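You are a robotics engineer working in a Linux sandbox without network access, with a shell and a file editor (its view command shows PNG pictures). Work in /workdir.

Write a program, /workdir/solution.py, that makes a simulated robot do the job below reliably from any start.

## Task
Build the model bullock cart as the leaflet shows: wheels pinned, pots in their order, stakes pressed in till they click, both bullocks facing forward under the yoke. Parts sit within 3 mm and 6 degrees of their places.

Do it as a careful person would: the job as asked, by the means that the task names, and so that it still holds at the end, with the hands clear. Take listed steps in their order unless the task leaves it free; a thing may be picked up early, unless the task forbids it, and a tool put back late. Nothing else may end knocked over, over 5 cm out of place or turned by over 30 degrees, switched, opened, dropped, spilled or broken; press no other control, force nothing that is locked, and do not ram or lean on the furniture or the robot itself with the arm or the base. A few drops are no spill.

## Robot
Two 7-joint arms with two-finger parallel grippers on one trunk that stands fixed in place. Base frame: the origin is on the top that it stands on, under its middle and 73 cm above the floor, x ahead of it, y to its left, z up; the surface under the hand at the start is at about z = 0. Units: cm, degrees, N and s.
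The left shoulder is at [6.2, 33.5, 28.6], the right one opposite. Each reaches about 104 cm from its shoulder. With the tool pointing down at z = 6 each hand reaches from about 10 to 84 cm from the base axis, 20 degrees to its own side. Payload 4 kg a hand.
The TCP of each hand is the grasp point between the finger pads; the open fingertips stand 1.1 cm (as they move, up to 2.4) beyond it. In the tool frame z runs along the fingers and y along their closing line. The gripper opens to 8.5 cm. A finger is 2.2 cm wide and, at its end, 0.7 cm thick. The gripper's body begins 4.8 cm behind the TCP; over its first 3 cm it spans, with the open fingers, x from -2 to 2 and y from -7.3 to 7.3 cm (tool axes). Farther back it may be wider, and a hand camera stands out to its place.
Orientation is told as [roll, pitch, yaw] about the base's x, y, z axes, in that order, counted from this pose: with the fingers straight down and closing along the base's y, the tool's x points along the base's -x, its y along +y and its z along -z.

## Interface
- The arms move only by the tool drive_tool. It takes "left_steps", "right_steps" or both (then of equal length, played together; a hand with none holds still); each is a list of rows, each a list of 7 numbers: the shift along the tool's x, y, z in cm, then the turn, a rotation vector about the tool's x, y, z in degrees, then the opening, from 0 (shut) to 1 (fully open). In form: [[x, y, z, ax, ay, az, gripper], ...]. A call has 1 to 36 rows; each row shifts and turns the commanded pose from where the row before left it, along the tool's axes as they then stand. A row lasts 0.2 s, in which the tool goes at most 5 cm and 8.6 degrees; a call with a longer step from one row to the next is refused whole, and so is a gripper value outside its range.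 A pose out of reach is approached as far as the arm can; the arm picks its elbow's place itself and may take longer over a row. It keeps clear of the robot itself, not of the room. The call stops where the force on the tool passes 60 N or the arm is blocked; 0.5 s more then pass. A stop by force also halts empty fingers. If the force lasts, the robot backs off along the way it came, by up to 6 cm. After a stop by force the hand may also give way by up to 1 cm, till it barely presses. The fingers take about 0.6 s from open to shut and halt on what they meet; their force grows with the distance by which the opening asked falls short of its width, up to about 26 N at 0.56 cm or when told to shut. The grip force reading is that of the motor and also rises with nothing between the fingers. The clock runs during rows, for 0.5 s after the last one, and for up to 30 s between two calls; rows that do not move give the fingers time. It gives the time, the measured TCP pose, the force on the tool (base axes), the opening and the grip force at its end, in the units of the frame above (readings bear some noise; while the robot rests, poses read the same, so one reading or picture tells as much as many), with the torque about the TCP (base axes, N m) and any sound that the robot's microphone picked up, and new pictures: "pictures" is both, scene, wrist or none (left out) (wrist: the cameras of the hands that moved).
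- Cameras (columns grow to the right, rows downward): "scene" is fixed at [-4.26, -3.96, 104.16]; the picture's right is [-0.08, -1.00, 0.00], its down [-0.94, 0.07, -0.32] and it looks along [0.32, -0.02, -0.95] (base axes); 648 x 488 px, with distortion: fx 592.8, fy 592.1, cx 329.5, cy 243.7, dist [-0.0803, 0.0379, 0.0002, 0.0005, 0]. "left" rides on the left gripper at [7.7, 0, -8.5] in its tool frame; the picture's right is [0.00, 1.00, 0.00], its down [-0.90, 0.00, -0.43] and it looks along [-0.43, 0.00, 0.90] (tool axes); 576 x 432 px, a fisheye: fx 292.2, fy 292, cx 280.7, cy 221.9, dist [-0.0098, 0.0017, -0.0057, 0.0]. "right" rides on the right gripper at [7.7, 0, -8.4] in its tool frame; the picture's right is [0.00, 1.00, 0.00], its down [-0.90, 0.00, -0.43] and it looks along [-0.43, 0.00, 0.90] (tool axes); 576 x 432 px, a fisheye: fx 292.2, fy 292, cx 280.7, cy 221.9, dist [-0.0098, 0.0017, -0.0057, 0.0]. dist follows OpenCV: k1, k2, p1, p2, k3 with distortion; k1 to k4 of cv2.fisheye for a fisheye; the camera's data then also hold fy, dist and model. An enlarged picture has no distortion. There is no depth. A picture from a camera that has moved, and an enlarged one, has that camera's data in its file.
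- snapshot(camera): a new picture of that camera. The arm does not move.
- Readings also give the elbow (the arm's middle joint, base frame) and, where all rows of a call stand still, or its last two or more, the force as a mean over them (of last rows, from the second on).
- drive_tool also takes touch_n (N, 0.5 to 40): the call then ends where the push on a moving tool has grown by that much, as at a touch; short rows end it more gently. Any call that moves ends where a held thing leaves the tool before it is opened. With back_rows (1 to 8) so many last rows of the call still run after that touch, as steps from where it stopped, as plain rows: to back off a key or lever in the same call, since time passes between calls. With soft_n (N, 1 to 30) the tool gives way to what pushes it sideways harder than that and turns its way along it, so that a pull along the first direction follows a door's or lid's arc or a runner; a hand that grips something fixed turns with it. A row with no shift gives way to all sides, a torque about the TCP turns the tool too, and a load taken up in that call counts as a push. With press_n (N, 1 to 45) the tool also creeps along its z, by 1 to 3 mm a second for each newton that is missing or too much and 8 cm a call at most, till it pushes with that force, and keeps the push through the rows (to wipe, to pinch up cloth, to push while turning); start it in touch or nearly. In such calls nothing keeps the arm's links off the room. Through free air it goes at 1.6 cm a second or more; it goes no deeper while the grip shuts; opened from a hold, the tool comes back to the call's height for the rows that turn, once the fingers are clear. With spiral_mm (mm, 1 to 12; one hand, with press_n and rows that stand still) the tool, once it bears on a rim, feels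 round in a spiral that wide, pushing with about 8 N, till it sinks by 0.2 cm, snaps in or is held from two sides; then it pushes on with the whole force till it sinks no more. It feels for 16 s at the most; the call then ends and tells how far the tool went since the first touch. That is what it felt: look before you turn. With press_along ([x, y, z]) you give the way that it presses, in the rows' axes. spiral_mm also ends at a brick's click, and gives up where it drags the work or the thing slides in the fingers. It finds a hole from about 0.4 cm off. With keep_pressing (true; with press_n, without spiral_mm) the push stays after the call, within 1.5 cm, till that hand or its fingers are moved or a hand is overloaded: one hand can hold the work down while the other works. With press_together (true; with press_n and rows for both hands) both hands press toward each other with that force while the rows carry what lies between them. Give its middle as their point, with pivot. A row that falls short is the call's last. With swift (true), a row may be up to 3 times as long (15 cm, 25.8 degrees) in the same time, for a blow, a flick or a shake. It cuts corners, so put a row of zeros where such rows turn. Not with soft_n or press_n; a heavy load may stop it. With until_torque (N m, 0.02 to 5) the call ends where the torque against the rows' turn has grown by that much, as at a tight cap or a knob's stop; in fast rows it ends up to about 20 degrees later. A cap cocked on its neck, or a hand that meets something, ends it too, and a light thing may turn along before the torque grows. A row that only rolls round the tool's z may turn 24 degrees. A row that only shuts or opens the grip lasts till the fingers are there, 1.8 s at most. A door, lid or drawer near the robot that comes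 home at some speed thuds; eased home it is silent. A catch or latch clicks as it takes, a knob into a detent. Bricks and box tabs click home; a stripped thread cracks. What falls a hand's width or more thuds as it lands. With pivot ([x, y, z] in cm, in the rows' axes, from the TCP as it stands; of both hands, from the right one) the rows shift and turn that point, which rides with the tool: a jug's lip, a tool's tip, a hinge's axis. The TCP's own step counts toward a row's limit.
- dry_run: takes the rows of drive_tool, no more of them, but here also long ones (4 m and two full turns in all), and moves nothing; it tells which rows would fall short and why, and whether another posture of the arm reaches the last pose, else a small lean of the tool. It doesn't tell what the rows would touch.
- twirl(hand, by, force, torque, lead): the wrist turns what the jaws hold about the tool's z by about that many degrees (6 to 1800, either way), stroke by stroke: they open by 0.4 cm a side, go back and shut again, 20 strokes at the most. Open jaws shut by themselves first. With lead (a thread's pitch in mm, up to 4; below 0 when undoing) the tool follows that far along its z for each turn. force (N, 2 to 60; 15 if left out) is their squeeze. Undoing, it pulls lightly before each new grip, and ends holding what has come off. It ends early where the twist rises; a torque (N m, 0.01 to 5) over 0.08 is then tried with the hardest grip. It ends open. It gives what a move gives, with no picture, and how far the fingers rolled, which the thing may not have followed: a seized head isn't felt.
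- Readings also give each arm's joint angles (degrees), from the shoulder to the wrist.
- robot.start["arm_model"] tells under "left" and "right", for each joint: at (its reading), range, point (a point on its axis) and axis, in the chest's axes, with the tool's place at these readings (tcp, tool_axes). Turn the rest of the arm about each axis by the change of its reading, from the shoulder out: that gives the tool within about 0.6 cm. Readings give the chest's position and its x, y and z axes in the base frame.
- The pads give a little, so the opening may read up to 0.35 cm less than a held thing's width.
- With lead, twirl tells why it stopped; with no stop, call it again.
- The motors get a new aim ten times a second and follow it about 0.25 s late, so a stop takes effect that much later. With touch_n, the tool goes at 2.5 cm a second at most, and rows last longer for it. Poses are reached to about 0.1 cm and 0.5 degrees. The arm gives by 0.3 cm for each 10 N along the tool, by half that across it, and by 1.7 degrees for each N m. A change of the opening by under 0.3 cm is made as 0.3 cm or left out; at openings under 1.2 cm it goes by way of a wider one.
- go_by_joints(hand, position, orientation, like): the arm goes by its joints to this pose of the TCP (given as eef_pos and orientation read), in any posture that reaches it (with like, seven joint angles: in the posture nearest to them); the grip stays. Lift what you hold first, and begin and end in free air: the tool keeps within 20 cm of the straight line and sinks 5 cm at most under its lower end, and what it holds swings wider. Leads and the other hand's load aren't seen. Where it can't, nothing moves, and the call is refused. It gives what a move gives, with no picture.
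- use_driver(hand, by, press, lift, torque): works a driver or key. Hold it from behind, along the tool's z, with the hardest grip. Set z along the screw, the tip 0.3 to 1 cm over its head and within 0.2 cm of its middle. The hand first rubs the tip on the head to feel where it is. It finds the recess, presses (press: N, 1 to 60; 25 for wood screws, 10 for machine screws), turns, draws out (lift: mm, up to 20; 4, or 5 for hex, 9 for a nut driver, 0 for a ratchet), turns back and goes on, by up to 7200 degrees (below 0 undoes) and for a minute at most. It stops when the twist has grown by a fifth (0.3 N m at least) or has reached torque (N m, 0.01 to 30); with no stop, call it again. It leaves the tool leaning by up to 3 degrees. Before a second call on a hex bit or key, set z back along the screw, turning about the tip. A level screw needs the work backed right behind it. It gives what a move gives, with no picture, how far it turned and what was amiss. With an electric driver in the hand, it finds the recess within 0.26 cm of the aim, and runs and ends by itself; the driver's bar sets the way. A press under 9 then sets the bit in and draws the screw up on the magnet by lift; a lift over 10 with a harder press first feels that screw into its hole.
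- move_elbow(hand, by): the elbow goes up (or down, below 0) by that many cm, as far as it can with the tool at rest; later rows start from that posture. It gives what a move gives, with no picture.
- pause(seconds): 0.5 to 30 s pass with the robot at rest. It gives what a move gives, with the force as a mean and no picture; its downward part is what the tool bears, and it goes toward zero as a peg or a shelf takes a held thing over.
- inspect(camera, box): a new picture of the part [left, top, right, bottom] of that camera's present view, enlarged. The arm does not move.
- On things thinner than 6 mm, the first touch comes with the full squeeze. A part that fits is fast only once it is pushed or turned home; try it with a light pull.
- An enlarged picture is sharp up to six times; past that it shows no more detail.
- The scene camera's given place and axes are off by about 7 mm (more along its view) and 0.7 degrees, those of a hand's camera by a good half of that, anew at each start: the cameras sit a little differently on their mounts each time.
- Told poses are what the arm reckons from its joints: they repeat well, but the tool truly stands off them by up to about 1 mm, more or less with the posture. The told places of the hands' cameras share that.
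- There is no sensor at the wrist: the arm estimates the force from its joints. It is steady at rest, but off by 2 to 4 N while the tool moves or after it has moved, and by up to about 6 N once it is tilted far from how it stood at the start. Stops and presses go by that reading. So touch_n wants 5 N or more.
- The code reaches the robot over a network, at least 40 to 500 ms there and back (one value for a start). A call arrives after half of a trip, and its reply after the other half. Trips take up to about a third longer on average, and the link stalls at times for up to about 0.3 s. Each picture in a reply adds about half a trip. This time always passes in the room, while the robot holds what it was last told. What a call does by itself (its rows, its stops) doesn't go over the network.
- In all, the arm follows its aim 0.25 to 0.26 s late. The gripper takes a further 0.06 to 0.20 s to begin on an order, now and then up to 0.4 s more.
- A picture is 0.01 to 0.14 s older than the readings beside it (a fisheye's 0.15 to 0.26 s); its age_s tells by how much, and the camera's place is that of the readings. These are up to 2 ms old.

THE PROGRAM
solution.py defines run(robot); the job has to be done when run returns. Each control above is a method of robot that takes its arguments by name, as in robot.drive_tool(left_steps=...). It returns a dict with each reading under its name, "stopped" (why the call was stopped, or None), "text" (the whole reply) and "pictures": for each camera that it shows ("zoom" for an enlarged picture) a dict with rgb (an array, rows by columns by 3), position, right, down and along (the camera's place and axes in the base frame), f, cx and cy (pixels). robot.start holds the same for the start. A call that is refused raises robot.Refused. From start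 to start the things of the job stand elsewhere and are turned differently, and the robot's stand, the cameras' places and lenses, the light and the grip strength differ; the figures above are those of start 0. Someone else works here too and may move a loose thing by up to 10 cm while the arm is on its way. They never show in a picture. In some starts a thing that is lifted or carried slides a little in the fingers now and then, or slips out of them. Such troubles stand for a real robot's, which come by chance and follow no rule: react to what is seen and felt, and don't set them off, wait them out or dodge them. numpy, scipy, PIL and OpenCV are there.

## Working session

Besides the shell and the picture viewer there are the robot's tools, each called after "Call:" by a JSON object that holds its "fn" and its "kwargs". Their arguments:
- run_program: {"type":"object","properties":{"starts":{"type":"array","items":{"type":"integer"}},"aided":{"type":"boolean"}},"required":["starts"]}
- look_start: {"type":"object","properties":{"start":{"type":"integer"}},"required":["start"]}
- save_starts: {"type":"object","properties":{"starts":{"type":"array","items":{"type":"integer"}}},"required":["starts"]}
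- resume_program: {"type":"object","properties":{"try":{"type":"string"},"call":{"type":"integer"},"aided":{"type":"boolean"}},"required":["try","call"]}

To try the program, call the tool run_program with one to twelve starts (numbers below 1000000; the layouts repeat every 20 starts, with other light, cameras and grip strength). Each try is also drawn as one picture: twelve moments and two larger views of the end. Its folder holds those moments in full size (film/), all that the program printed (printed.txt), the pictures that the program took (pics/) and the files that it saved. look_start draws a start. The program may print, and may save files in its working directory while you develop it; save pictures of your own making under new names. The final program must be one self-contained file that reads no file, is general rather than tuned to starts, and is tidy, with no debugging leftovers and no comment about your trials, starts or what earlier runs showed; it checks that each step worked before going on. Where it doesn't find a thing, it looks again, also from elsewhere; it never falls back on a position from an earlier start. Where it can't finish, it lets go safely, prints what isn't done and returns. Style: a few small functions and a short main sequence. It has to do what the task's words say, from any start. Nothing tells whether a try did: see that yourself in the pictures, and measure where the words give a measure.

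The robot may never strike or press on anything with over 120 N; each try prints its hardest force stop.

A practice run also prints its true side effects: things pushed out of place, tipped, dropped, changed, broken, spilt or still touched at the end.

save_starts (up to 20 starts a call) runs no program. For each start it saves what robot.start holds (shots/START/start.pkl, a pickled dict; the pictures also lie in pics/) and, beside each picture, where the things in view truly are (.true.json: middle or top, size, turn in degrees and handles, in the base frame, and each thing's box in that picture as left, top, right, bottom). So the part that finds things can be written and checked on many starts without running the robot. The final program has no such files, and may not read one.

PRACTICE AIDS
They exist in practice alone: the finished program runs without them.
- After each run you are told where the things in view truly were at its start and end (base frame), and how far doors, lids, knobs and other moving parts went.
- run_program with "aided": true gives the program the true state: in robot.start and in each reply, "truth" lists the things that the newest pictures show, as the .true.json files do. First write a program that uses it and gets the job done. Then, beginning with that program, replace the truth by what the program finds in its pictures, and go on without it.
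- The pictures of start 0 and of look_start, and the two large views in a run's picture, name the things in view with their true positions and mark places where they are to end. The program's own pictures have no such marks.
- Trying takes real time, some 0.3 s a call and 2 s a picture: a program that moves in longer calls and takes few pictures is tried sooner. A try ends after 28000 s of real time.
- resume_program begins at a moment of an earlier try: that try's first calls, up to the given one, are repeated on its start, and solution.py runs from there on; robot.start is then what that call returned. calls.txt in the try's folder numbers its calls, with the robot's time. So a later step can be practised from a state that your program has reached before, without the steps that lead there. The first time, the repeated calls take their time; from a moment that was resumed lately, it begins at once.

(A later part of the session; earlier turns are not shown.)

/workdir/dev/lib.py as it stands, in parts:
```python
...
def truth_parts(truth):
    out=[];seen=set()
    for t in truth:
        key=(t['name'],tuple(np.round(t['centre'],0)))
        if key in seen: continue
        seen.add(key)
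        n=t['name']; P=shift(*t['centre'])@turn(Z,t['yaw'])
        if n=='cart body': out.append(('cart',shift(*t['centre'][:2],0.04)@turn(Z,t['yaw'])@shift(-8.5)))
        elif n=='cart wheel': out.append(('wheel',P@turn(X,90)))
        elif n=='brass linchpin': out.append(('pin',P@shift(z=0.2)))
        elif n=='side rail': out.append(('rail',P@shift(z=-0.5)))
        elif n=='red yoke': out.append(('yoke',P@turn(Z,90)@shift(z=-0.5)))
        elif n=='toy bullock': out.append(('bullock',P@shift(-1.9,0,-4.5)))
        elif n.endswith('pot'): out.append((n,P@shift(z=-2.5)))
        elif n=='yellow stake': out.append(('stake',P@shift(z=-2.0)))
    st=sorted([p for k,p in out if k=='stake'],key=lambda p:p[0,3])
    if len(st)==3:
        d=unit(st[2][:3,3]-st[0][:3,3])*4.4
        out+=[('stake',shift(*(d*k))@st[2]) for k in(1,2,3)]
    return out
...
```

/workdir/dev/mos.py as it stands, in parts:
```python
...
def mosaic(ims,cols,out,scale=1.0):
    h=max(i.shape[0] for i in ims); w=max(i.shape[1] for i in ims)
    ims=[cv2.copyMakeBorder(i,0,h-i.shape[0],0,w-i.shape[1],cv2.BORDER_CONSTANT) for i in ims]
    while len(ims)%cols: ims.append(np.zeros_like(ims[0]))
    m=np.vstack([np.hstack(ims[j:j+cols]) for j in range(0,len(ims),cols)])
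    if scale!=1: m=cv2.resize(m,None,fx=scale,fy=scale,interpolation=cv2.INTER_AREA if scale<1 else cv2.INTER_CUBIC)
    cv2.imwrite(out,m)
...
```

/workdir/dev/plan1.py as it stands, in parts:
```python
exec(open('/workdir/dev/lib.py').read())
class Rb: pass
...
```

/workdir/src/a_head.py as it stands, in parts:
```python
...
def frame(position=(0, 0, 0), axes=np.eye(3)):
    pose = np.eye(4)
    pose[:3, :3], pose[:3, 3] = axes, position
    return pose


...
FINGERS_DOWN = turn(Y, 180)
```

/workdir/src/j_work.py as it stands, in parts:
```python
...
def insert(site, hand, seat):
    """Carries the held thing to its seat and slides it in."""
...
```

View /workdir/start0/pics/000_scene.png

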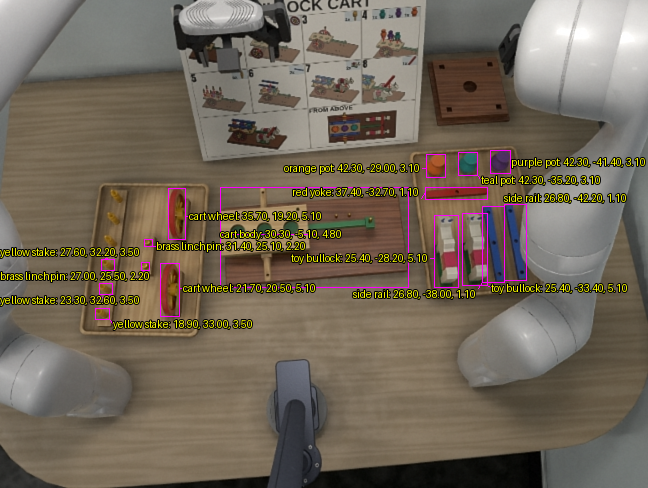

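```bash
cd /workdir && cat runs/009_start0/log.txt | cut -c1-170 | sed -n 140,330p | grep -v " 1r  " ; ls v | head -80
```

```text
  fit cart mark 0.91 at [30.08  3.39  0.  ] step [-0.13 -0.08 -0.04  0.09 -0.06  0.15]
  fit wheel mark 0.58 at [35.98  3.44  6.18] step [ 0.21  0.01 -0.03 -0.13  0.3   0.02]
== fill linchpin [ 0.   -7.65  6.8 ] call 113
   #115 l 15r  [32.03 25.03 14.73] [ -0.2 -15.1 178.7] F [-0.3 -1.2 -0.1] w 2.52 
   #116 l 2r  [31.94 25.02 10.36] [ -0.2 -15.3 178.7] F [-0.1 -1.1 -0.7] w 2.52 
   #117 snapshot left 
  fit linchpin mark 0.94 at [31.37 25.12  2.38] step [-0.07  0.06 -0.   -0.    0.    0.16]
   #118 l 2r  [31.98 25.06  7.26] [  0.2 -14.9 178.9] F [-0.1 -1.3 -0.6] w 2.52 
   #119 l 4r {'touch_n': 9} [31.89 25.09  5.37] [  0.1 -14.8 178.8] F [ 0.7 -0.8 -0.7] w 2.52 
   #121 l 4r  [31.97 25.18  8.42] [  0.2 -14.8 178.9] F [ 1.7  0.4 -1.2] w 1.12 
   #122 l 3r  [31.92 25.14 16.57] [  0.2 -14.8 178.8] F [ 0.5  0.2 -0.2] w 1.12 
   #123 l 24r  [21.92  3.19 16.58] [  0.2 -15.    0.7] F [0.9 0.1 2.3] w 1.12 
   #124 snapshot left 
  fit linchpin mark 0.63 at [ 0.26 -0.01  3.11] step [ 0.03 -0.01  0.13  0.08  1.08 -0.03]
  fit cart mark 0.91 at [30.11  3.33  0.01] step [ 0.03 -0.06 -0.03  0.12 -0.04 -0.1 ]
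   #125 l 4r  [21.91  3.29 11.87] [  0.3 -16.1   0.4] F [0.2 0.4 1.5] w 1.12 
   #126 snapshot left 
   #127 inspect left 
  fit linchpin mark 0.43 at [0.24 0.   3.14] step [-0.02  0.01  0.03 -0.03 -0.72  0.  ]
  fit cart mark 0.89 at [30.11  3.31 -0.03] step [ 0.01 -0.02 -0.07  0.08 -0.02 -0.05]
   #134 l 8r {'touch_n': 8} [21.86  3.19  9.92] [  0.  -15.5   0.5] F [1.2 1.2 2.4] w 1.12 stopped in row 8 (left hand): the force on the tool changed by as much as was a
   #136 l 4r  [21.89  3.22 14.91] [  0.  -15.6   0.5] F [0.1 0.4 1.1] w 2.03 
   #137 snapshot left 
  fit cart mark 0.89 at [30.11  3.31  0.  ] step [-0.01 -0.   -0.04  0.1   0.05  0.02]
  fit linchpin mark 0.35 at [22.46  3.12  6.79] step [-0.01 -0.13 -0.02  0.75 -0.17 -0.05]
== fill linchpin [0.   7.65 6.8 ] call 137
   #139 l 28r  [27.64 25.51 14.81] [  -0.2  -15.1 -178.7] F [-0.1 -1.7 -0.5] w 2.52 
   #140 l 2r  [27.66 25.36 10.34] [  -0.2  -15.3 -178.7] F [1.3 1.  1.6] w 2.52 
   #141 snapshot left 
  fit linchpin mark 0.91 at [27.   25.53  2.38] step [-0.08  0.1  -0.   -0.01  0.    0.2 ]
   #142 l 2r  [27.58 25.53  7.35] [  -0.2  -14.8 -178.7] F [-1.3  0.1  0.7] w 2.52 
   #143 l 5r {'touch_n': 9} [27.54 25.52  5.34] [   0.4  -14.8 -178.3] F [ 0.1 -1.9  0.5] w 2.52 
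   #149 l 4r  [27.53 25.56  8.34] [  -0.1  -14.7 -178.2] F [ 1.6 -0.8 -0.9] w 1.15 
   #150 l 3r  [27.59 25.44 16.65] [  -0.2  -14.9 -178.1] F [-0.1 -0.7 -1. ] w 1.15 
   #151 l 11r  [38.19  3.36 16.46] [  -0.3  -15.  -179.6] F [-0.1 -0.1 -1.5] w 1.15 
   #152 snapshot left 
  fit linchpin mark 0.51 at [ 0.2  -0.    2.82] step [-0.04 -0.   -0.16 -0.04  7.12  0.01]
  fit cart mark 0.92 at [29.9   3.5  -0.02] step [-0.21  0.19 -0.06  0.38  0.15  0.19]
   #153 l 4r  [38.44  3.53 11.6 ] [   0.1  -22.3 -179.6] F [ 0.7 -1.8 -0.1] w 1.15 
   #154 snapshot left 
   #155 inspect left 
  fit linchpin mark 0.45 at [0.24 0.02 3.03] step [ 0.04  0.02  0.21 -0.2  -6.34  0.07]
  fit cart mark 0.87 at [29.95  3.34  0.05] step [ 0.05 -0.16  0.01  0.04 -0.   -0.13]
   #162 l 8r {'touch_n': 8} [38.18  3.39  9.79] [  -0.3  -15.7 -179.7] F [ 0.  -0.3  4.2] w 1.12 
   #164 l 4r  [38.18  3.35 14.73] [  -0.2  -15.6 -179.7] F [ 1.  -1.4 -1.1] w 2.03 
   #165 snapshot left 
  fit cart mark 0.89 at [30.    3.34  0.04] step [ 0.05  0.   -0.    0.09 -0.04  0.05]
  fit linchpin mark 0.30 at [37.63  3.34  6.81] step [-0.01 -0.06 -0.04  0.87  0.41 -0.05]
== fill orange pot [-4.6  0.   7.6] call 165
   #167 l 20r  [29.81 45.86 32.17] [  -0.2    0.1 -179.8] F [ 1.5 -1.1  0.2] w 2.03 
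   #169 r 12r  [ 42.26 -28.9   13.25] [   0.3   -0.2 -179.1] F [-1.1 -1.2  1.6] w 3.83 
   #171 snapshot right 
  fit orange pot mark 0.58 at [ 42.37 -28.98   0.55] step [ 0.09 -0.01  0.01  0.   -0.05  0.06]
   #172 r 2r  [ 42.27 -29.01   8.79] [  -0.2    0.2 -178.5] F [-0.1 -0.4  1.3] w 3.83 
   #173 r 4r {'touch_n': 9} [ 42.39 -28.95   6.8 ] [   0.2    0.2 -179.1] F [-1.1  0.3  2.5] w 3.83 
   #175 r 4r  [ 42.41 -28.95   9.86] [   0.3    0.3 -179. ] F [-0.9 -0.2  0.3] w 2.48 
   #176 r 3r  [ 42.42 -29.03  18.41] [   0.3    0.2 -179.1] F [0.2 0.3 0.4] w 2.48 
   #177 r 15r  [30.01  8.03 18.45] [  -0.2    0.5 -119.5] F [-0.9  0.1  1.6] w 2.48 
   #178 snapshot right 
  fit orange pot mark 0.46 at [-0.05  0.    6.25] step [-0.05  0.   -0.02  0.03  0.   -0.  ]
  fit cart mark 0.87 at [30.03  3.3   0.04] step [ 0.03 -0.04  0.   -0.    0.02  0.01]
   #179 r 3r  [30.02  7.87 15.13] [   0.1   -0.3 -119.6] F [-0.5  0.1  1.9] w 2.48 
   #180 snapshot right 
   #181 inspect right 
  fit orange pot mark 0.45 at [-0.06  0.01  6.19] step [-0.01  0.01 -0.06  0.14 -0.22  0.01]
  fit cart mark 0.85 at [30.02  3.29  0.03] step [-0.01 -0.01 -0.01  0.05  0.08 -0.17]
   #188 r 5r {'touch_n': 8} [30.03  7.97 13.83] [  -0.1    0.5 -119.5] F [-0.7 -0.5  3.1] w 2.48 
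   #190 r 4r  [30.06  7.86 18.78] [   0.2    0.1 -119.6] F [-2.5  0.3  0.2] w 3.31 
   #191 snapshot right 
  fit cart mark 0.83 at [30.02  3.29  0.06] step [-0.01 -0.    0.02  0.    0.03 -0.02]
  fit orange pot mark 0.62 at [30.    7.93  7.68] step [0.   0.04 0.02 0.16 0.07 0.02]
== fill purple pot [0.  0.  7.6] call 191
   #193 r 21r  [ 42.06 -41.38  16.53] [ -0.2   0.2 165.5] F [-1.1  0.   0.4] w 3.83 
   #194 r 2r  [ 42.17 -41.38  11.79] [  0.   -0.4 165.2] F [-0.4  0.3  1.4] w 3.83 
   #195 snapshot right 
  fit purple pot mark 0.74 at [ 42.32 -41.37   0.56] step [ 0.07 -0.   -0.01  0.02 -0.02 -2.03]
   #197 r 4r {'touch_n': 9} [ 42.32 -41.42   6.91] [  0.    0.1 163.6] F [-0.9 -0.7  2.3] w 3.83 
   #199 r 4r  [ 42.38 -41.44   9.94] [  0.    0.1 163.6] F [-1.8 -1.7  0. ] w 2.48 
   #200 r 4r  [ 42.4  -41.43  20.42] [  0.    0.2 163.6] F [-0.5 -0.6 -0.5] w 2.48 
   #201 r 18r  [30.05  3.37 20.48] [  -0.3   -0.1 -120. ] F [-0.9 -0.4  1.2] w 2.48 
   #202 snapshot right 
  fit purple pot mark 0.58 at [-0.03 -0.    6.32] step [-0.03 -0.    0.05 -0.03 -0.13 -0.01]
  fit cart mark 0.93 at [30.04  3.28  0.05] step [ 0.02 -0.01  0.01 -0.02  0.01  0.07]
   #203 r 4r  [30.14  3.28 15.26] [   0.     0.1 -119.6] F [-1.   0.6  1.6] w 2.48 
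   #204 snapshot right 
   #205 inspect right 
  fit purple pot mark 0.60 at [-0.07 -0.01  6.32] step [-0.04 -0.   -0.01  0.25 -0.15 -0.01]
  fit cart mark 0.92 at [30.04  3.32  0.05] step [ 0.01  0.04  0.01  0.07  0.08 -0.03]
   #212 r 5r {'touch_n': 8} [30.1   3.36 13.97] [  -0.2    0.3 -119.4] F [-2.3 -1.8  4.3] w 2.48 
   #214 r 4r  [30.07  3.39 18.85] [  -0.2    0.3 -119.4] F [-0.4 -1.2  0. ] w 3.31 
   #215 snapshot right 
  fit cart mark 0.84 at [30.01  3.33  0.05] step [-0.04  0.01  0.01  0.08  0.06  0.  ]
  fit purple pot mark 0.65 at [30.05  3.36  7.62] step [ 0.03  0.05 -0.03  0.03 -0.17  0.08]
== fill teal pot [4.6 0.  7.6] call 215
   #217 r 15r  [ 42.09 -35.29  16.88] [  0.1   0.3 178.7] F [-1.8  1.1  2.5] w 3.83 
   #218 r 2r  [ 42.26 -35.19  11.74] [  0.2   0.  178.9] F [-1.6 -0.8  1.7] w 3.83 
   #219 snapshot right 
  fit teal pot mark 0.79 at [ 42.3  -35.21   0.53] step [ 0.02 -0.02 -0.    0.01  0.01  0.33]
   #221 r 5r {'touch_n': 9} [ 42.3  -35.19   6.77] [ -0.3   0.  179.4] F [-1.2 -0.8  2.2] w 3.83 
   #223 r 4r  [ 42.27 -35.21   9.8 ] [ -0.3   0.1 179.4] F [0.5 0.4 0.5] w 2.48 
   #224 r 4r  [ 42.31 -35.18  20.49] [ -0.3   0.1 179.4] F [-0.2 -0.6  0.7] w 2.48 
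   #225 r 15r  [30.05 -1.25 20.22] [   0.1   -0.2 -119.7] F [-0.8  0.6  0.7] w 2.48 
   #226 snapshot right 
  fit teal pot mark 0.61 at [-0.03  0.    6.31] step [-0.03  0.    0.04  0.04  0.12 -0.  ]
  fit cart mark 0.94 at [30.03  3.28  0.05] step [ 0.03 -0.05  0.01  0.02  0.04  0.07]
   #227 r 4r  [29.99 -1.35 15.22] [  -0.2    0.2 -119.3] F [-1.4  0.4  2.8] w 2.48 
   #228 snapshot right 
   #229 inspect right 
  fit teal pot mark 0.51 at [-0.01  0.02  6.22] step [ 0.01  0.01 -0.08  0.13 -0.23 -0.01]
  fit cart mark 0.91 at [30.05  3.29  0.03] step [ 0.02  0.01 -0.01  0.01  0.11 -0.02]
   #236 r 5r {'touch_n': 8} [30.09 -1.28 13.85] [  -0.2    0.1 -119.3] F [-1.5  0.7  3.3] w 2.48 
   #238 r 4r  [30.07 -1.28 18.82] [  -0.2    0.2 -119.3] F [-2.8  0.2  0.7] w 3.31 
   #239 snapshot right 
  fit cart mark 0.85 at [30.01  3.31  0.07] step [-0.04  0.02  0.03  0.07  0.06 -0.05]
  fit teal pot mark 0.70 at [30.15 -1.29  7.64] step [ 0.09  0.01 -0.02 -0.08 -0.33  0.03]
== fill stake [-6.  -3.2  8.4] call 239
   #241 r 20r  [ 29.74 -46.01  32.06] [ -0.1   0.4 179.6] F [-0.5 -0.2  0.1] w 3.31 
   #243 l 11r  [40.77 30.75 16.74] [  0.3  -0.1 168.7] F [0.7 1.  1.1] w 2.52 
   #244 l 3r  [40.81 30.93 10.22] [ -0.2   0.1 168.3] F [-0.4 -0.4  1.4] w 2.52 
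   #245 snapshot left 
  fit stake mark 0.61 at [40.84 30.99  1.43] step [ 0.03  0.11 -0.    0.06 -0.    0.74]
   #247 l 5r {'touch_n': 9} [40.88 30.96  5.29] [ -0.2   0.2 169.4] F [1.3 0.6 1.4] w 2.52 
   #249 l 3r  [40.86 30.97  8.32] [ -0.2   0.2 169.5] F [ 1.5 -0.4 -0.3] w 1.21 
   #250 l 4r  [40.92 30.98 18.7 ] [ -0.2   0.3 169.4] F [ 1.2 -0.5  0. ] w 1.21 
   #251 l 10r  [26.76  9.3  18.81] [  0.4  -0.1 135.7] F [ 1.2 -1.5  0.4] w 1.21 
   #252 snapshot left 
  fit stake mark 0.23 at [-0.18 -0.01  3.85] step [-0.18 -0.01 -0.01 -0.08 -7.25  0.01]
Traceback (most recent call last):
  File "solution.py", line 1219, in run
    try: _run0(_SPY[0])
         ~~~~~^^^^^^^^^
  File "solution.py", line 1173, in run
    fill(site, seat)
    ~~~~^^^^^^^^^^^^
a.png
b.png
c.png
find.txt
l0.png
l6.png
l9.png
s.png
s0.png
s2.png
scenes0.png
scenes12.png
scenes16.png
scenes4.png
scenes8.png
```

View /workdir/v/l0.png

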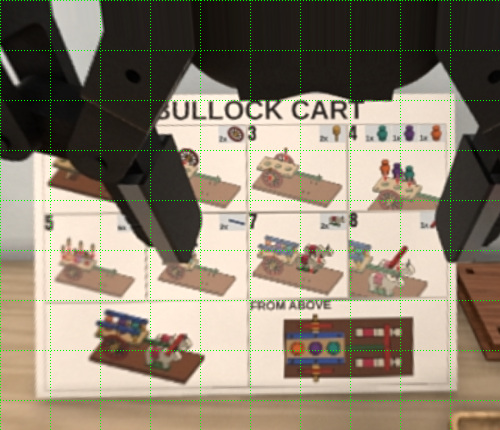

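```bash
cd /workdir && cat dev/mos.py; cat runs/009_start0/printed.txt | tail -30; head -5 runs/009_start0/calls.txt; ls runs/009_start0/pics | grep png | tr '\n' ' '
```

```text
import sys,cv2,numpy as np
def mosaic(ims,cols,out,scale=1.0):
    h=max(i.shape[0] for i in ims); w=max(i.shape[1] for i in ims)
    ims=[cv2.copyMakeBorder(i,0,h-i.shape[0],0,w-i.shape[1],cv2.BORDER_CONSTANT) for i in ims]
    while len(ims)%cols: ims.append(np.zeros_like(ims[0]))
    m=np.vstack([np.hstack(ims[j:j+cols]) for j in range(0,len(ims),cols)])
    if scale!=1: m=cv2.resize(m,None,fx=scale,fy=scale,interpolation=cv2.INTER_AREA if scale<1 else cv2.INTER_CUBIC)
    cv2.imwrite(out,m)
if __name__=='__main__':
    out,cols,scale=sys.argv[1],int(sys.argv[2]),float(sys.argv[3])
    ims=[]
    for f in sys.argv[4:]:
        r=f.endswith(':r')
        i=cv2.imread(f[:-2] if r else f)
        ims.append(cv2.rotate(i,cv2.ROTATE_180) if r else i)
    mosaic(ims,cols,out,scale)
ll
    _log('== fill', seat.kind.name, seat.pose[:3, 3], 'call', _SPY[0].n); return _fill0(site, seat)
                                                                                 ~~~~~~^^^^^^^^^^^^
  File "solution.py", line 1157, in fill
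    insert(site, hand, seat)
    ~~~~~~^^^^^^^^^^^^^^^^^^
  File "solution.py", line 1096, in insert
    check_load(site, hand, views)
    ~~~~~~~~~~^^^^^^^^^^^^^^^^^^^
  File "solution.py", line 1083, in check_load
    raise Trouble(f"the {hand.load.kind.name} cannot be made out in the hand")
<run_path>.Trouble: the stake cannot be made out in the hand

1 0.9 s drive_tool
2 2.9 s drive_tool
3 3.9 s drive_tool
4 4.2 s snapshot
5 5.4 s drive_tool
000_left.png 000_right.png 000_scene.png 004_left.png 012_right.png 021_left.png 026_left.png 031_left.png 039_right.png 044_right.png 050_right.png 055_right.png 060_right.png 065_right.png 072_left.png 077_left.png 082_left.png 087_left.png 096_left.png 098_left.png 099_zoom.png 111_left.png 115_left.png 123_left.png 126_left.png 127_zoom.png 138_left.png 143_left.png 151_left.png 153_left.png 154_zoom.png 165_left.png 170_left.png 182_left.png 184_left.png 185_zoom.png 196_left.png 202_right.png 210_right.png 212_right.png 213_zoom.png 224_right.png 228_right.png 236_right.png 238_right.png 239_zoom.png 250_right.png 254_right.png 262_right.png 264_right.png 265_zoom.png 276_right.png 282_left.png 290_left.png 
```

```bash
cd /workdir && P=runs/009_start0/pics; python3 dev/mos.py v/a.png 3 0.85 $P/098_left.png $P/099_zoom.png $P/153_left.png $P/154_zoom.png $P/290_left.png $P/213_zoom.png; python3 -c "
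import cv2
for n in ('099_zoom','154_zoom','213_zoom'): print(cv2.imread('/workdir/runs/009_start0/pics/'+n+'.png').shape)"
```

```text
(576, 576, 3)
(576, 576, 3)
(576, 576, 3)
```

View /workdir/v/a.png

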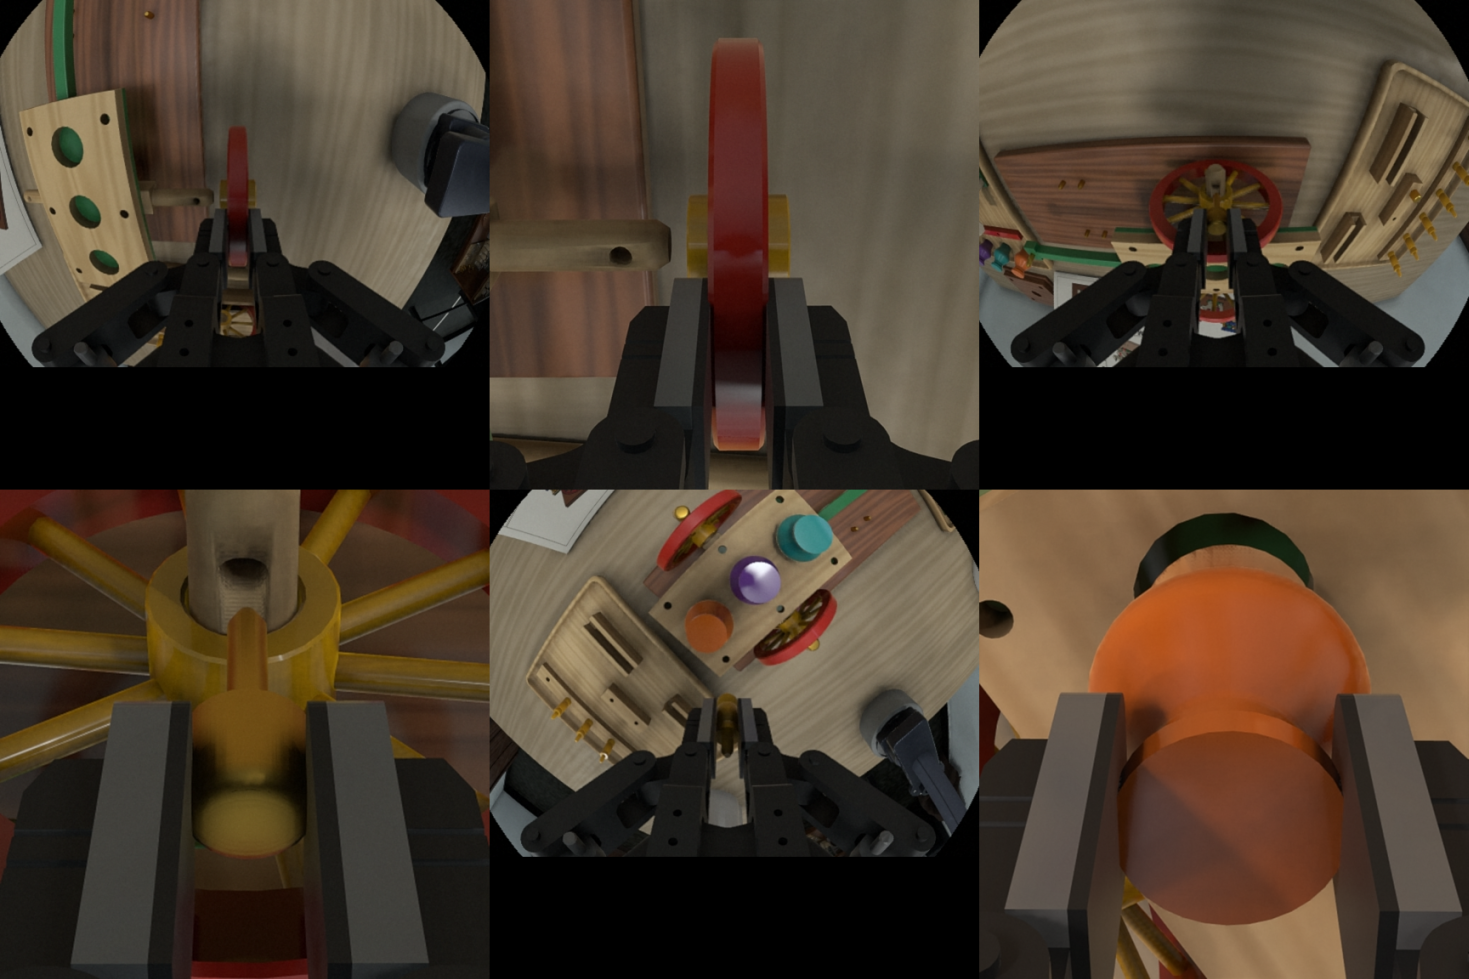

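```bash
cd /workdir && cat > dev/rd.py <<'EOF'
def replies(run):
    f=open(sorted(glob.glob(f'/workdir/runs/{run}*/replies.pkl'))[-1],'rb'); out=[('start',{},pickle.load(f))]
    while True:
        try: out.append(pickle.load(f))
        except (EOFError,pickle.UnpicklingError): return out
def tool_of(r,s): return frame(r[s+'_eef_pos'],Rotation.from_euler('xyz',r[s+'_orientation'],degrees=True).as_matrix())@FINGERS_DOWN
EOF
cat dev/rd.py >> dev/lib.py; python3 - <<'EOF'
exec(open('/workdir/dev/lib.py').read())
R=replies('009_start0')
for i in (79,127,155,252):
    print(i,R[i][0],R[i][1])
    for t in R[i][2].get('truth',[]): 
        if t['name'] in('cart wheel','brass linchpin','yellow stake') : print('   ',t)
print(R[134][2]['text'])
print(R[134][1])
EOF
```

```text
79 inspect {'camera': 'left', 'box': [185, 137, 372, 324]}
    {'name': 'cart wheel', 'centre': [21.7, 20.5, 5.1], 'size': [9.0, 2.2, 9.0], 'yaw': -5.0, 'tilt': 0, 'foot_top_z': [0.6, 9.6]}
    {'name': 'brass linchpin', 'centre': [27.0, 25.5, 2.2], 'size': [1.2, 1.2, 2.8], 'yaw': -5.0, 'tilt': 0, 'foot_top_z': [0.8, 3.6]}
    {'name': 'cart wheel', 'centre': [19.9, 3.2, 6.6], 'size': [9.0, 2.2, 9.0], 'yaw': -90.0, 'tilt': 2, 'foot_top_z': [1.9, 11.2]}
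    {'name': 'brass linchpin', 'centre': [31.4, 25.1, 2.2], 'size': [1.2, 1.2, 2.8], 'yaw': -5.0, 'tilt': 0, 'foot_top_z': [0.8, 3.6]}
    {'name': 'yellow stake', 'centre': [18.9, 33.0, 3.5], 'size': [1.2, 1.2, 5.3], 'yaw': -5.0, 'tilt': 0, 'foot_top_z': [0.8, 6.1]}
    {'name': 'yellow stake', 'centre': [23.3, 32.6, 3.5], 'size': [1.2, 1.2, 5.3], 'yaw': -5.0, 'tilt': 0, 'foot_top_z': [0.8, 6.1]}
    {'name': 'yellow stake', 'centre': [27.6, 32.2, 3.5], 'size': [1.2, 1.2, 5.3], 'yaw': -5.0, 'tilt': 0, 'foot_top_z': [0.8, 6.1]}
127 inspect {'camera': 'left', 'box': [231, 203, 327, 299]}
    {'name': 'cart wheel', 'centre': [35.9, 3.4, 6.3], 'size': [9.0, 2.2, 9.0], 'yaw': -90.0, 'tilt': 13, 'foot_top_z': [0.9, 11.7]}
    {'name': 'brass linchpin', 'centre': [27.0, 25.5, 2.2], 'size': [1.2, 1.2, 2.8], 'yaw': -5.0, 'tilt': 0, 'foot_top_z': [0.8, 3.6]}
    {'name': 'cart wheel', 'centre': [24.3, 3.3, 6.3], 'size': [9.0, 2.2, 9.0], 'yaw': -89.0, 'tilt': 7, 'foot_top_z': [1.3, 11.3]}
    {'name': 'brass linchpin', 'centre': [22.5, 3.3, 8.8], 'size': [1.2, 1.2, 2.8], 'yaw': 176.0, 'tilt': 1, 'foot_top_z': [7.4, 10.2]}
    {'name': 'yellow stake', 'centre': [18.9, 33.0, 3.5], 'size': [1.2, 1.2, 5.3], 'yaw': -5.0, 'tilt': 0, 'foot_top_z': [0.8, 6.1]}
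    {'name': 'yellow stake', 'centre': [23.3, 32.6, 3.5], 'size': [1.2, 1.2, 5.3], 'yaw': -5.0, 'tilt': 0, 'foot_top_z': [0.8, 6.1]}
    {'name': 'yellow stake', 'centre': [27.6, 32.2, 3.5], 'size': [1.2, 1.2, 5.3], 'yaw': -5.0, 'tilt': 0, 'foot_top_z': [0.8, 6.1]}
155 inspect {'camera': 'left', 'box': [231, 206, 327, 302]}
    {'name': 'cart wheel', 'centre': [35.9, 3.4, 6.3], 'size': [9.0, 2.2, 9.0], 'yaw': -90.0, 'tilt': 13, 'foot_top_z': [0.9, 11.7]}
    {'name': 'brass linchpin', 'centre': [37.6, 3.5, 8.6], 'size': [1.2, 1.2, 2.8], 'yaw': -7.0, 'tilt': 8, 'foot_top_z': [7.1, 10.1]}
    {'name': 'cart wheel', 'centre': [24.3, 3.3, 6.3], 'size': [9.0, 2.2, 9.0], 'yaw': -89.0, 'tilt': 7, 'foot_top_z': [1.3, 11.3]}
    {'name': 'brass linchpin', 'centre': [22.4, 3.2, 6.7], 'size': [1.2, 1.2, 2.8], 'yaw': 176.0, 'tilt': 7, 'foot_top_z': [5.3, 8.2]}
    {'name': 'yellow stake', 'centre': [18.9, 33.0, 3.5], 'size': [1.2, 1.2, 5.3], 'yaw': -5.0, 'tilt': 0, 'foot_top_z': [0.8, 6.1]}
    {'name': 'yellow stake', 'centre': [23.3, 32.6, 3.5], 'size': [1.2, 1.2, 5.3], 'yaw': -5.0, 'tilt': 0, 'foot_top_z': [0.8, 6.1]}
    {'name': 'yellow stake', 'centre': [27.6, 32.2, 3.5], 'size': [1.2, 1.2, 5.3], 'yaw': -5.0, 'tilt': 0, 'foot_top_z': [0.8, 6.1]}
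252 snapshot {'camera': 'left'}
    {'name': 'cart wheel', 'centre': [35.9, 3.4, 6.3], 'size': [9.0, 2.2, 9.0], 'yaw': -89.0, 'tilt': 14, 'foot_top_z': [0.9, 11.7]}
    {'name': 'brass linchpin', 'centre': [37.7, 3.4, 6.8], 'size': [1.2, 1.2, 2.8], 'yaw': -7.0, 'tilt': 4, 'foot_top_z': [5.3, 8.2]}
    {'name': 'cart wheel', 'centre': [24.3, 3.3, 6.3], 'size': [9.0, 2.2, 9.0], 'yaw': -89.0, 'tilt': 6, 'foot_top_z': [1.3, 11.3]}
    {'name': 'brass linchpin', 'centre': [22.4, 3.2, 6.7], 'size': [1.2, 1.2, 2.8], 'yaw': 176.0, 'tilt': 7, 'foot_top_z': [5.3, 8.2]}
    {'name': 'yellow stake', 'centre': [18.9, 33.0, 3.5], 'size': [1.2, 1.2, 5.3], 'yaw': -5.0, 'tilt': 0, 'foot_top_z': [0.8, 6.1]}
    {'name': 'yellow stake', 'centre': [23.3, 32.6, 3.5], 'size': [1.2, 1.2, 5.3], 'yaw': -5.0, 'tilt': 0, 'foot_top_z': [0.8, 6.1]}
    {'name': 'yellow stake', 'centre': [27.6, 32.2, 3.5], 'size': [1.2, 1.2, 5.3], 'yaw': -5.0, 'tilt': 0, 'foot_top_z': [0.8, 6.1]}
clock: 238.2
left_eef_pos: [21.86, 3.19, 9.92]
left_orientation: [0.0, -15.5, 0.5]
left_ft_force: [1.2, 1.2, 2.4]
left_wrist_torque: [-0.27, 0.42, 0.03]
left_width: 1.12
left_grasp_force: 25.9
left_joint angles: [34.3, 36.3, -58.0, 128.1, 64.3, 52.5, 42.1]
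left_elbow: [26.71, 19.92, 62.81]
right_eef_pos: [29.91, -45.97, 32.05]
right_orientation: [0.2, 0.2, 179.7]
right_ft_force: [-0.7, -0.8, 0.8]
right_wrist_torque: [0.07, -0.15, 0.14]
right_width: 8.51
right_grasp_force: 0.0
right_joint angles: [-6.9, -5.6, 19.6, 109.1, 2.0, 75.9, 25.6]
right_elbow: [2.1, -33.1, 70.49]
left joints allow a turn about the tool's z of: [140.0, -340.0]
chest position: [-0.02, 0.01, 28.58]
chest axes: [[1.0, 0.0, 0.0], [0.0, 1.0, 0.0], [0.0, 0.0, 1.0]]
stopped in row 8 (left hand): the force on the tool changed by as much as was asked; the commanded pose now lies on the row's line, as far along as the tool got
{'left_steps': [[0.06554187751658702, -0.0012828061876670738, 0.23476501336603217, -0.010618135620803864, 0.026833458336798944, 0.023037603019534968, 0.0], [0.06543139253936303, -0.00135264699538995, 0.23479543866381736, -0.010618135620803862, 0.02683345833679832, 0.023037603019534912, 0.0], [0.06532086525421832, -0.0014224490030465553, 0.2348257992686138, -0.010618135620803867, 0.026833458336799537, 0.023037603019534905, 0.0], [0.06521029570703973, -0.0014922121816463019, 0.23485609516781558, -0.010618135620803897, 0.026833458336799697, 0.023037603019534884, 0.0], [0.06509968394376742, -0.0015619365022128129, 0.234886326348839, -0.010618135620803885, 0.02683345833679738, 0.023037603019534846, 0.0], [0.0649890300103273, -0.0016316219357865869, 0.2349164927991323, -0.010618135620803852, 0.026833458336798857, 0.02303760301953496, 0.0], [0.06487833395269504, -0.0017012684534218891, 0.2349465945061575, -0.01061813562080388, 0.026833458336798597, 0.02303760301953482, 0.0], [0.06476759581684988, -0.001770876026192525, 0.23497663145741354, -0.010618135620803892, 0.026833458336798847, 0.023037603019534943, 0.0]], 'touch_n': 8}
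```

```bash
cd /workdir && python3 - <<'EOF'
exec(open('/workdir/dev/lib.py').read())
R=replies('009_start0')
for i,(n,a,r) in enumerate(R):
    if i>=76 and r.get('truth') and n!='drive_tool':
        print(i,' | '.join(f"{t['name'][-5:]} {t['centre']} y{t['yaw']:.0f} t{t['tilt']}" for t in r['truth'] if t['name'] in('cart wheel','brass linchpin','cart body') and t['centre'][1]<12))
EOF
sed -n '/#125/,/#137/p' runs/009_start0/log.txt | cut -c1-120
```

```text
76  body [30.3, -5.1, 4.8] y-90 t0 | wheel [19.8, 3.5, 15.9] y-90 t0
78  body [30.3, -5.1, 4.8] y-90 t0 | wheel [19.9, 3.2, 6.5] y-90 t2
79  body [30.3, -5.1, 4.8] y-90 t0 | wheel [19.9, 3.2, 6.6] y-90 t2
89  body [30.3, -5.1, 4.8] y-90 t0 | wheel [24.5, 3.4, 6.3] y-90 t8
93  body [30.3, -5.1, 4.8] y-90 t0 | wheel [24.5, 3.4, 6.3] y-90 t8
100  body [30.3, -5.1, 4.8] y-90 t0 | wheel [40.5, 3.6, 16.5] y-89 t15 | wheel [24.5, 3.4, 6.3] y-90 t8
102  body [30.3, -5.1, 4.8] y-90 t0 | wheel [40.5, 3.5, 6.6] y-90 t14 | wheel [24.5, 3.4, 6.3] y-90 t8
103  body [30.3, -5.1, 4.8] y-90 t0 | wheel [40.5, 3.5, 6.6] y-90 t14 | wheel [24.5, 3.4, 6.3] y-90 t8
113  body [30.1, -5.2, 4.8] y-89 t0 | wheel [35.9, 3.4, 6.3] y-90 t13 | wheel [24.3, 3.3, 6.3] y-89 t7
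117  body [30.1, -5.2, 4.8] y-89 t0 | wheel [35.9, 3.4, 6.3] y-90 t13 | wheel [24.3, 3.3, 6.3] y-89 t7
124  body [30.1, -5.2, 4.8] y-89 t0 | wheel [35.9, 3.4, 6.3] y-90 t13 | wheel [24.3, 3.3, 6.3] y-89 t7 | chpin [22.4, 3.2, 13.4] y177 t0
126  body [30.1, -5.2, 4.8] y-89 t0 | wheel [35.9, 3.4, 6.3] y-90 t13 | wheel [24.3, 3.3, 6.3] y-89 t7 | chpin [22.5, 3.3, 8.8] y176 t1
127  body [30.1, -5.2, 4.8] y-89 t0 | wheel [35.9, 3.4, 6.3] y-90 t13 | wheel [24.3, 3.3, 6.3] y-89 t7 | chpin [22.5, 3.3, 8.8] y176 t1
137  body [30.1, -5.2, 4.8] y-89 t0 | wheel [35.9, 3.4, 6.3] y-90 t13 | wheel [24.3, 3.3, 6.3] y-89 t7 | chpin [22.4, 3.2, 6.7] y176 t7
141  body [30.1, -5.2, 4.8] y-89 t0 | wheel [35.9, 3.4, 6.3] y-90 t13 | wheel [24.3, 3.3, 6.3] y-89 t7 | chpin [22.4, 3.2, 6.7] y176 t7
152  body [30.1, -5.2, 4.8] y-89 t0 | wheel [35.9, 3.4, 6.3] y-90 t13 | chpin [37.7, 3.3, 13.5] y-7 t0 | wheel [24.3, 3.3, 6.3] y-89 t7 | chpin [22.4, 3.2, 6.7] y176 t7
154  body [30.1, -5.2, 4.8] y-89 t0 | wheel [35.9, 3.4, 6.3] y-90 t13 | chpin [37.6, 3.5, 8.6] y-7 t8 | wheel [24.3, 3.3, 6.3] y-89 t7 | chpin [22.4, 3.2, 6.7] y176 t7
155  body [30.1, -5.2, 4.8] y-89 t0 | wheel [35.9, 3.4, 6.3] y-90 t13 | chpin [37.6, 3.5, 8.6] y-7 t8 | wheel [24.3, 3.3, 6.3] y-89 t7 | chpin [22.4, 3.2, 6.7] y176 t7
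165  body [30.1, -5.2, 4.8] y-89 t0 | wheel [35.9, 3.4, 6.3] y-89 t14 | chpin [37.7, 3.4, 6.8] y-7 t4 | wheel [24.3, 3.3, 6.3] y-89 t7 | chpin [22.4, 3.2, 6.7] y176 t7
171  body [30.1, -5.2, 4.8] y-89 t0 | wheel [35.9, 3.4, 6.3] y-89 t14 | chpin [37.7, 3.4, 6.8] y-7 t4 | wheel [24.3, 3.3, 6.3] y-89 t7 | chpin [22.4, 3.2, 6.7] y176 t7
178  body [30.1, -5.2, 4.8] y-89 t0 | wheel [35.9, 3.4, 6.3] y-89 t14 | chpin [37.7, 3.4, 6.8] y-7 t4 | wheel [24.3, 3.3, 6.3] y-89 t7 | chpin [22.4, 3.2, 6.7] y176 t7
180  body [30.1, -5.2, 4.8] y-89 t0 | wheel [35.9, 3.4, 6.3] y-89 t14 | chpin [37.7, 3.4, 6.8] y-7 t4 | wheel [24.3, 3.3, 6.3] y-89 t7 | chpin [22.4, 3.2, 6.7] y176 t7
181  body [30.1, -5.2, 4.8] y-89 t0 | wheel [35.9, 3.4, 6.3] y-89 t14 | chpin [37.7, 3.4, 6.8] y-7 t4 | wheel [24.3, 3.3, 6.3] y-89 t7 | chpin [22.4, 3.2, 6.7] y176 t7
191  body [30.1, -5.2, 4.8] y-89 t0 | wheel [35.9, 3.4, 6.3] y-89 t14 | chpin [37.7, 3.4, 6.8] y-7 t4 | wheel [24.3, 3.3, 6.3] y-89 t7 | chpin [22.4, 3.2, 6.7] y176 t7
195  body [30.1, -5.2, 4.8] y-89 t0 | wheel [35.9, 3.4, 6.3] y-89 t14 | chpin [37.7, 3.4, 6.8] y-7 t4 | wheel [24.3, 3.3, 6.3] y-89 t7 | chpin [22.4, 3.2, 6.7] y176 t7
202  body [30.1, -5.2, 4.8] y-89 t0 | wheel [35.9, 3.4, 6.3] y-89 t14 | chpin [37.7, 3.4, 6.8] y-7 t4 | wheel [24.3, 3.3, 6.3] y-89 t7 | chpin [22.4, 3.2, 6.7] y176 t7
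204  body [30.1, -5.2, 4.8] y-89 t0 | wheel [35.9, 3.4, 6.3] y-89 t14 | chpin [37.7, 3.4, 6.8] y-7 t4 | wheel [24.3, 3.3, 6.3] y-89 t7 | chpin [22.4, 3.2, 6.7] y176 t7
205  body [30.1, -5.2, 4.8] y-89 t0 | wheel [35.9, 3.4, 6.3] y-89 t14 | chpin [37.7, 3.4, 6.8] y-7 t4 | wheel [24.3, 3.3, 6.3] y-89 t7 | chpin [22.4, 3.2, 6.7] y176 t7
215  body [30.1, -5.2, 4.8] y-89 t0 | wheel [35.9, 3.4, 6.3] y-89 t14 | chpin [37.7, 3.4, 6.8] y-7 t4 | wheel [24.3, 3.3, 6.3] y-89 t6 | chpin [22.4, 3.2, 6.7] y176 t7
219  body [30.1, -5.2, 4.8] y-89 t0 | wheel [35.9, 3.4, 6.3] y-89 t14 | chpin [37.7, 3.4, 6.8] y-7 t4 | wheel [24.3, 3.3, 6.3] y-89 t6 | chpin [22.4, 3.2, 6.7] y176 t7
226  body [30.1, -5.2, 4.8] y-89 t0 | wheel [35.9, 3.4, 6.3] y-89 t14 | chpin [37.7, 3.4, 6.8] y-7 t4 | wheel [24.3, 3.3, 6.3] y-89 t6 | chpin [22.4, 3.2, 6.7] y176 t7
228  body [30.1, -5.2, 4.8] y-89 t0 | wheel [35.9, 3.4, 6.3] y-89 t14 | chpin [37.7, 3.4, 6.8] y-7 t4 | wheel [24.3, 3.3, 6.3] y-89 t6 | chpin [22.4, 3.2, 6.7] y176 t7
229  body [30.1, -5.2, 4.8] y-89 t0 | wheel [35.9, 3.4, 6.3] y-89 t14 | chpin [37.7, 3.4, 6.8] y-7 t4 | wheel [24.3, 3.3, 6.3] y-89 t6 | chpin [22.4, 3.2, 6.7] y176 t7
239  body [30.1, -5.2, 4.8] y-89 t0 | wheel [35.9, 3.4, 6.3] y-89 t14 | chpin [37.7, 3.4, 6.8] y-7 t4 | wheel [24.3, 3.3, 6.3] y-89 t6 | chpin [22.4, 3.2, 6.7] y176 t7
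245  body [30.1, -5.2, 4.8] y-89 t0 | wheel [35.9, 3.4, 6.3] y-89 t14 | chpin [37.7, 3.4, 6.8] y-7 t4 | wheel [24.3, 3.3, 6.3] y-89 t6 | chpin [22.4, 3.2, 6.7] y176 t7
252  body [30.1, -5.2, 4.8] y-89 t0 | wheel [35.9, 3.4, 6.3] y-89 t14 | chpin [37.7, 3.4, 6.8] y-7 t4 | wheel [24.3, 3.3, 6.3] y-89 t6 | chpin [22.4, 3.2, 6.7] y176 t7
   #125 l 4r  [21.91  3.29 11.87] [  0.3 -16.1   0.4] F [0.2 0.4 1.5] w 1.12 
   #126 snapshot left 
   #127 inspect left 
  fit linchpin mark 0.43 at [0.24 0.   3.14] step [-0.02  0.01  0.03 -0.03 -0.72  0.  ]
  fit cart mark 0.89 at [30.11  3.31 -0.03] step [ 0.01 -0.02 -0.07  0.08 -0.02 -0.05]
   #128 l 1r  [21.84  3.19 11.73] [  0.3 -15.6   0.4] F [0.7 1.  0.7] w 1.12 
   #129 l 1r  [21.87  3.3  11.74] [  0.1 -15.3   0.1] F [0.9 0.2 1.4] w 1.12 
   #130 l 1r  [21.86  3.19 11.61] [  0.1 -15.3   0.1] F [0.5 0.7 1.2] w 1.12 
   #131 l 1r  [21.83  3.31 11.69] [  0.1 -15.3   0.6] F [0.5 0.5 1.3] w 1.12 
   #132 l 1r  [21.87  3.21 11.61] [  0.1 -15.3   0.1] F [1.6 0.2 1.1] w 1.12 
   #133 l 1r  [21.86  3.25 11.71] [  0.  -15.6   0.5] F [ 1.3 -0.1  1.6] w 1.12 
   #134 l 8r {'touch_n': 8} [21.86  3.19  9.92] [  0.  -15.5   0.5] F [1.2 1.2 2.4] w 1.12 stopped in row 8 (left hand):
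   #135 l 1r  [21.86  3.19  9.92] [  0.  -15.5   0.5] F [1.5 1.2 2.1] w 2.03 
   #136 l 4r  [21.89  3.22 14.91] [  0.  -15.6   0.5] F [0.1 0.4 1.1] w 2.03 
   #137 snapshot left 
```

```bash
cd /workdir && P=runs/009_start0/pics; python3 - <<'EOF'
import cv2,sys
sys.path.insert(0,'dev')
from mos import mosaic
P='runs/009_start0/pics/'
a=cv2.imread(P+'165_left.png')[100:260,200:360]; b=cv2.imread(P+'196_left.png')[100:260,200:360]
mosaic([cv2.resize(i,(576,576),interpolation=cv2.INTER_CUBIC) for i in (a,b)]+[cv2.imread(P+'185_zoom.png')],3,'v/a.png',0.8)
EOF
```

```text
(no output)
```

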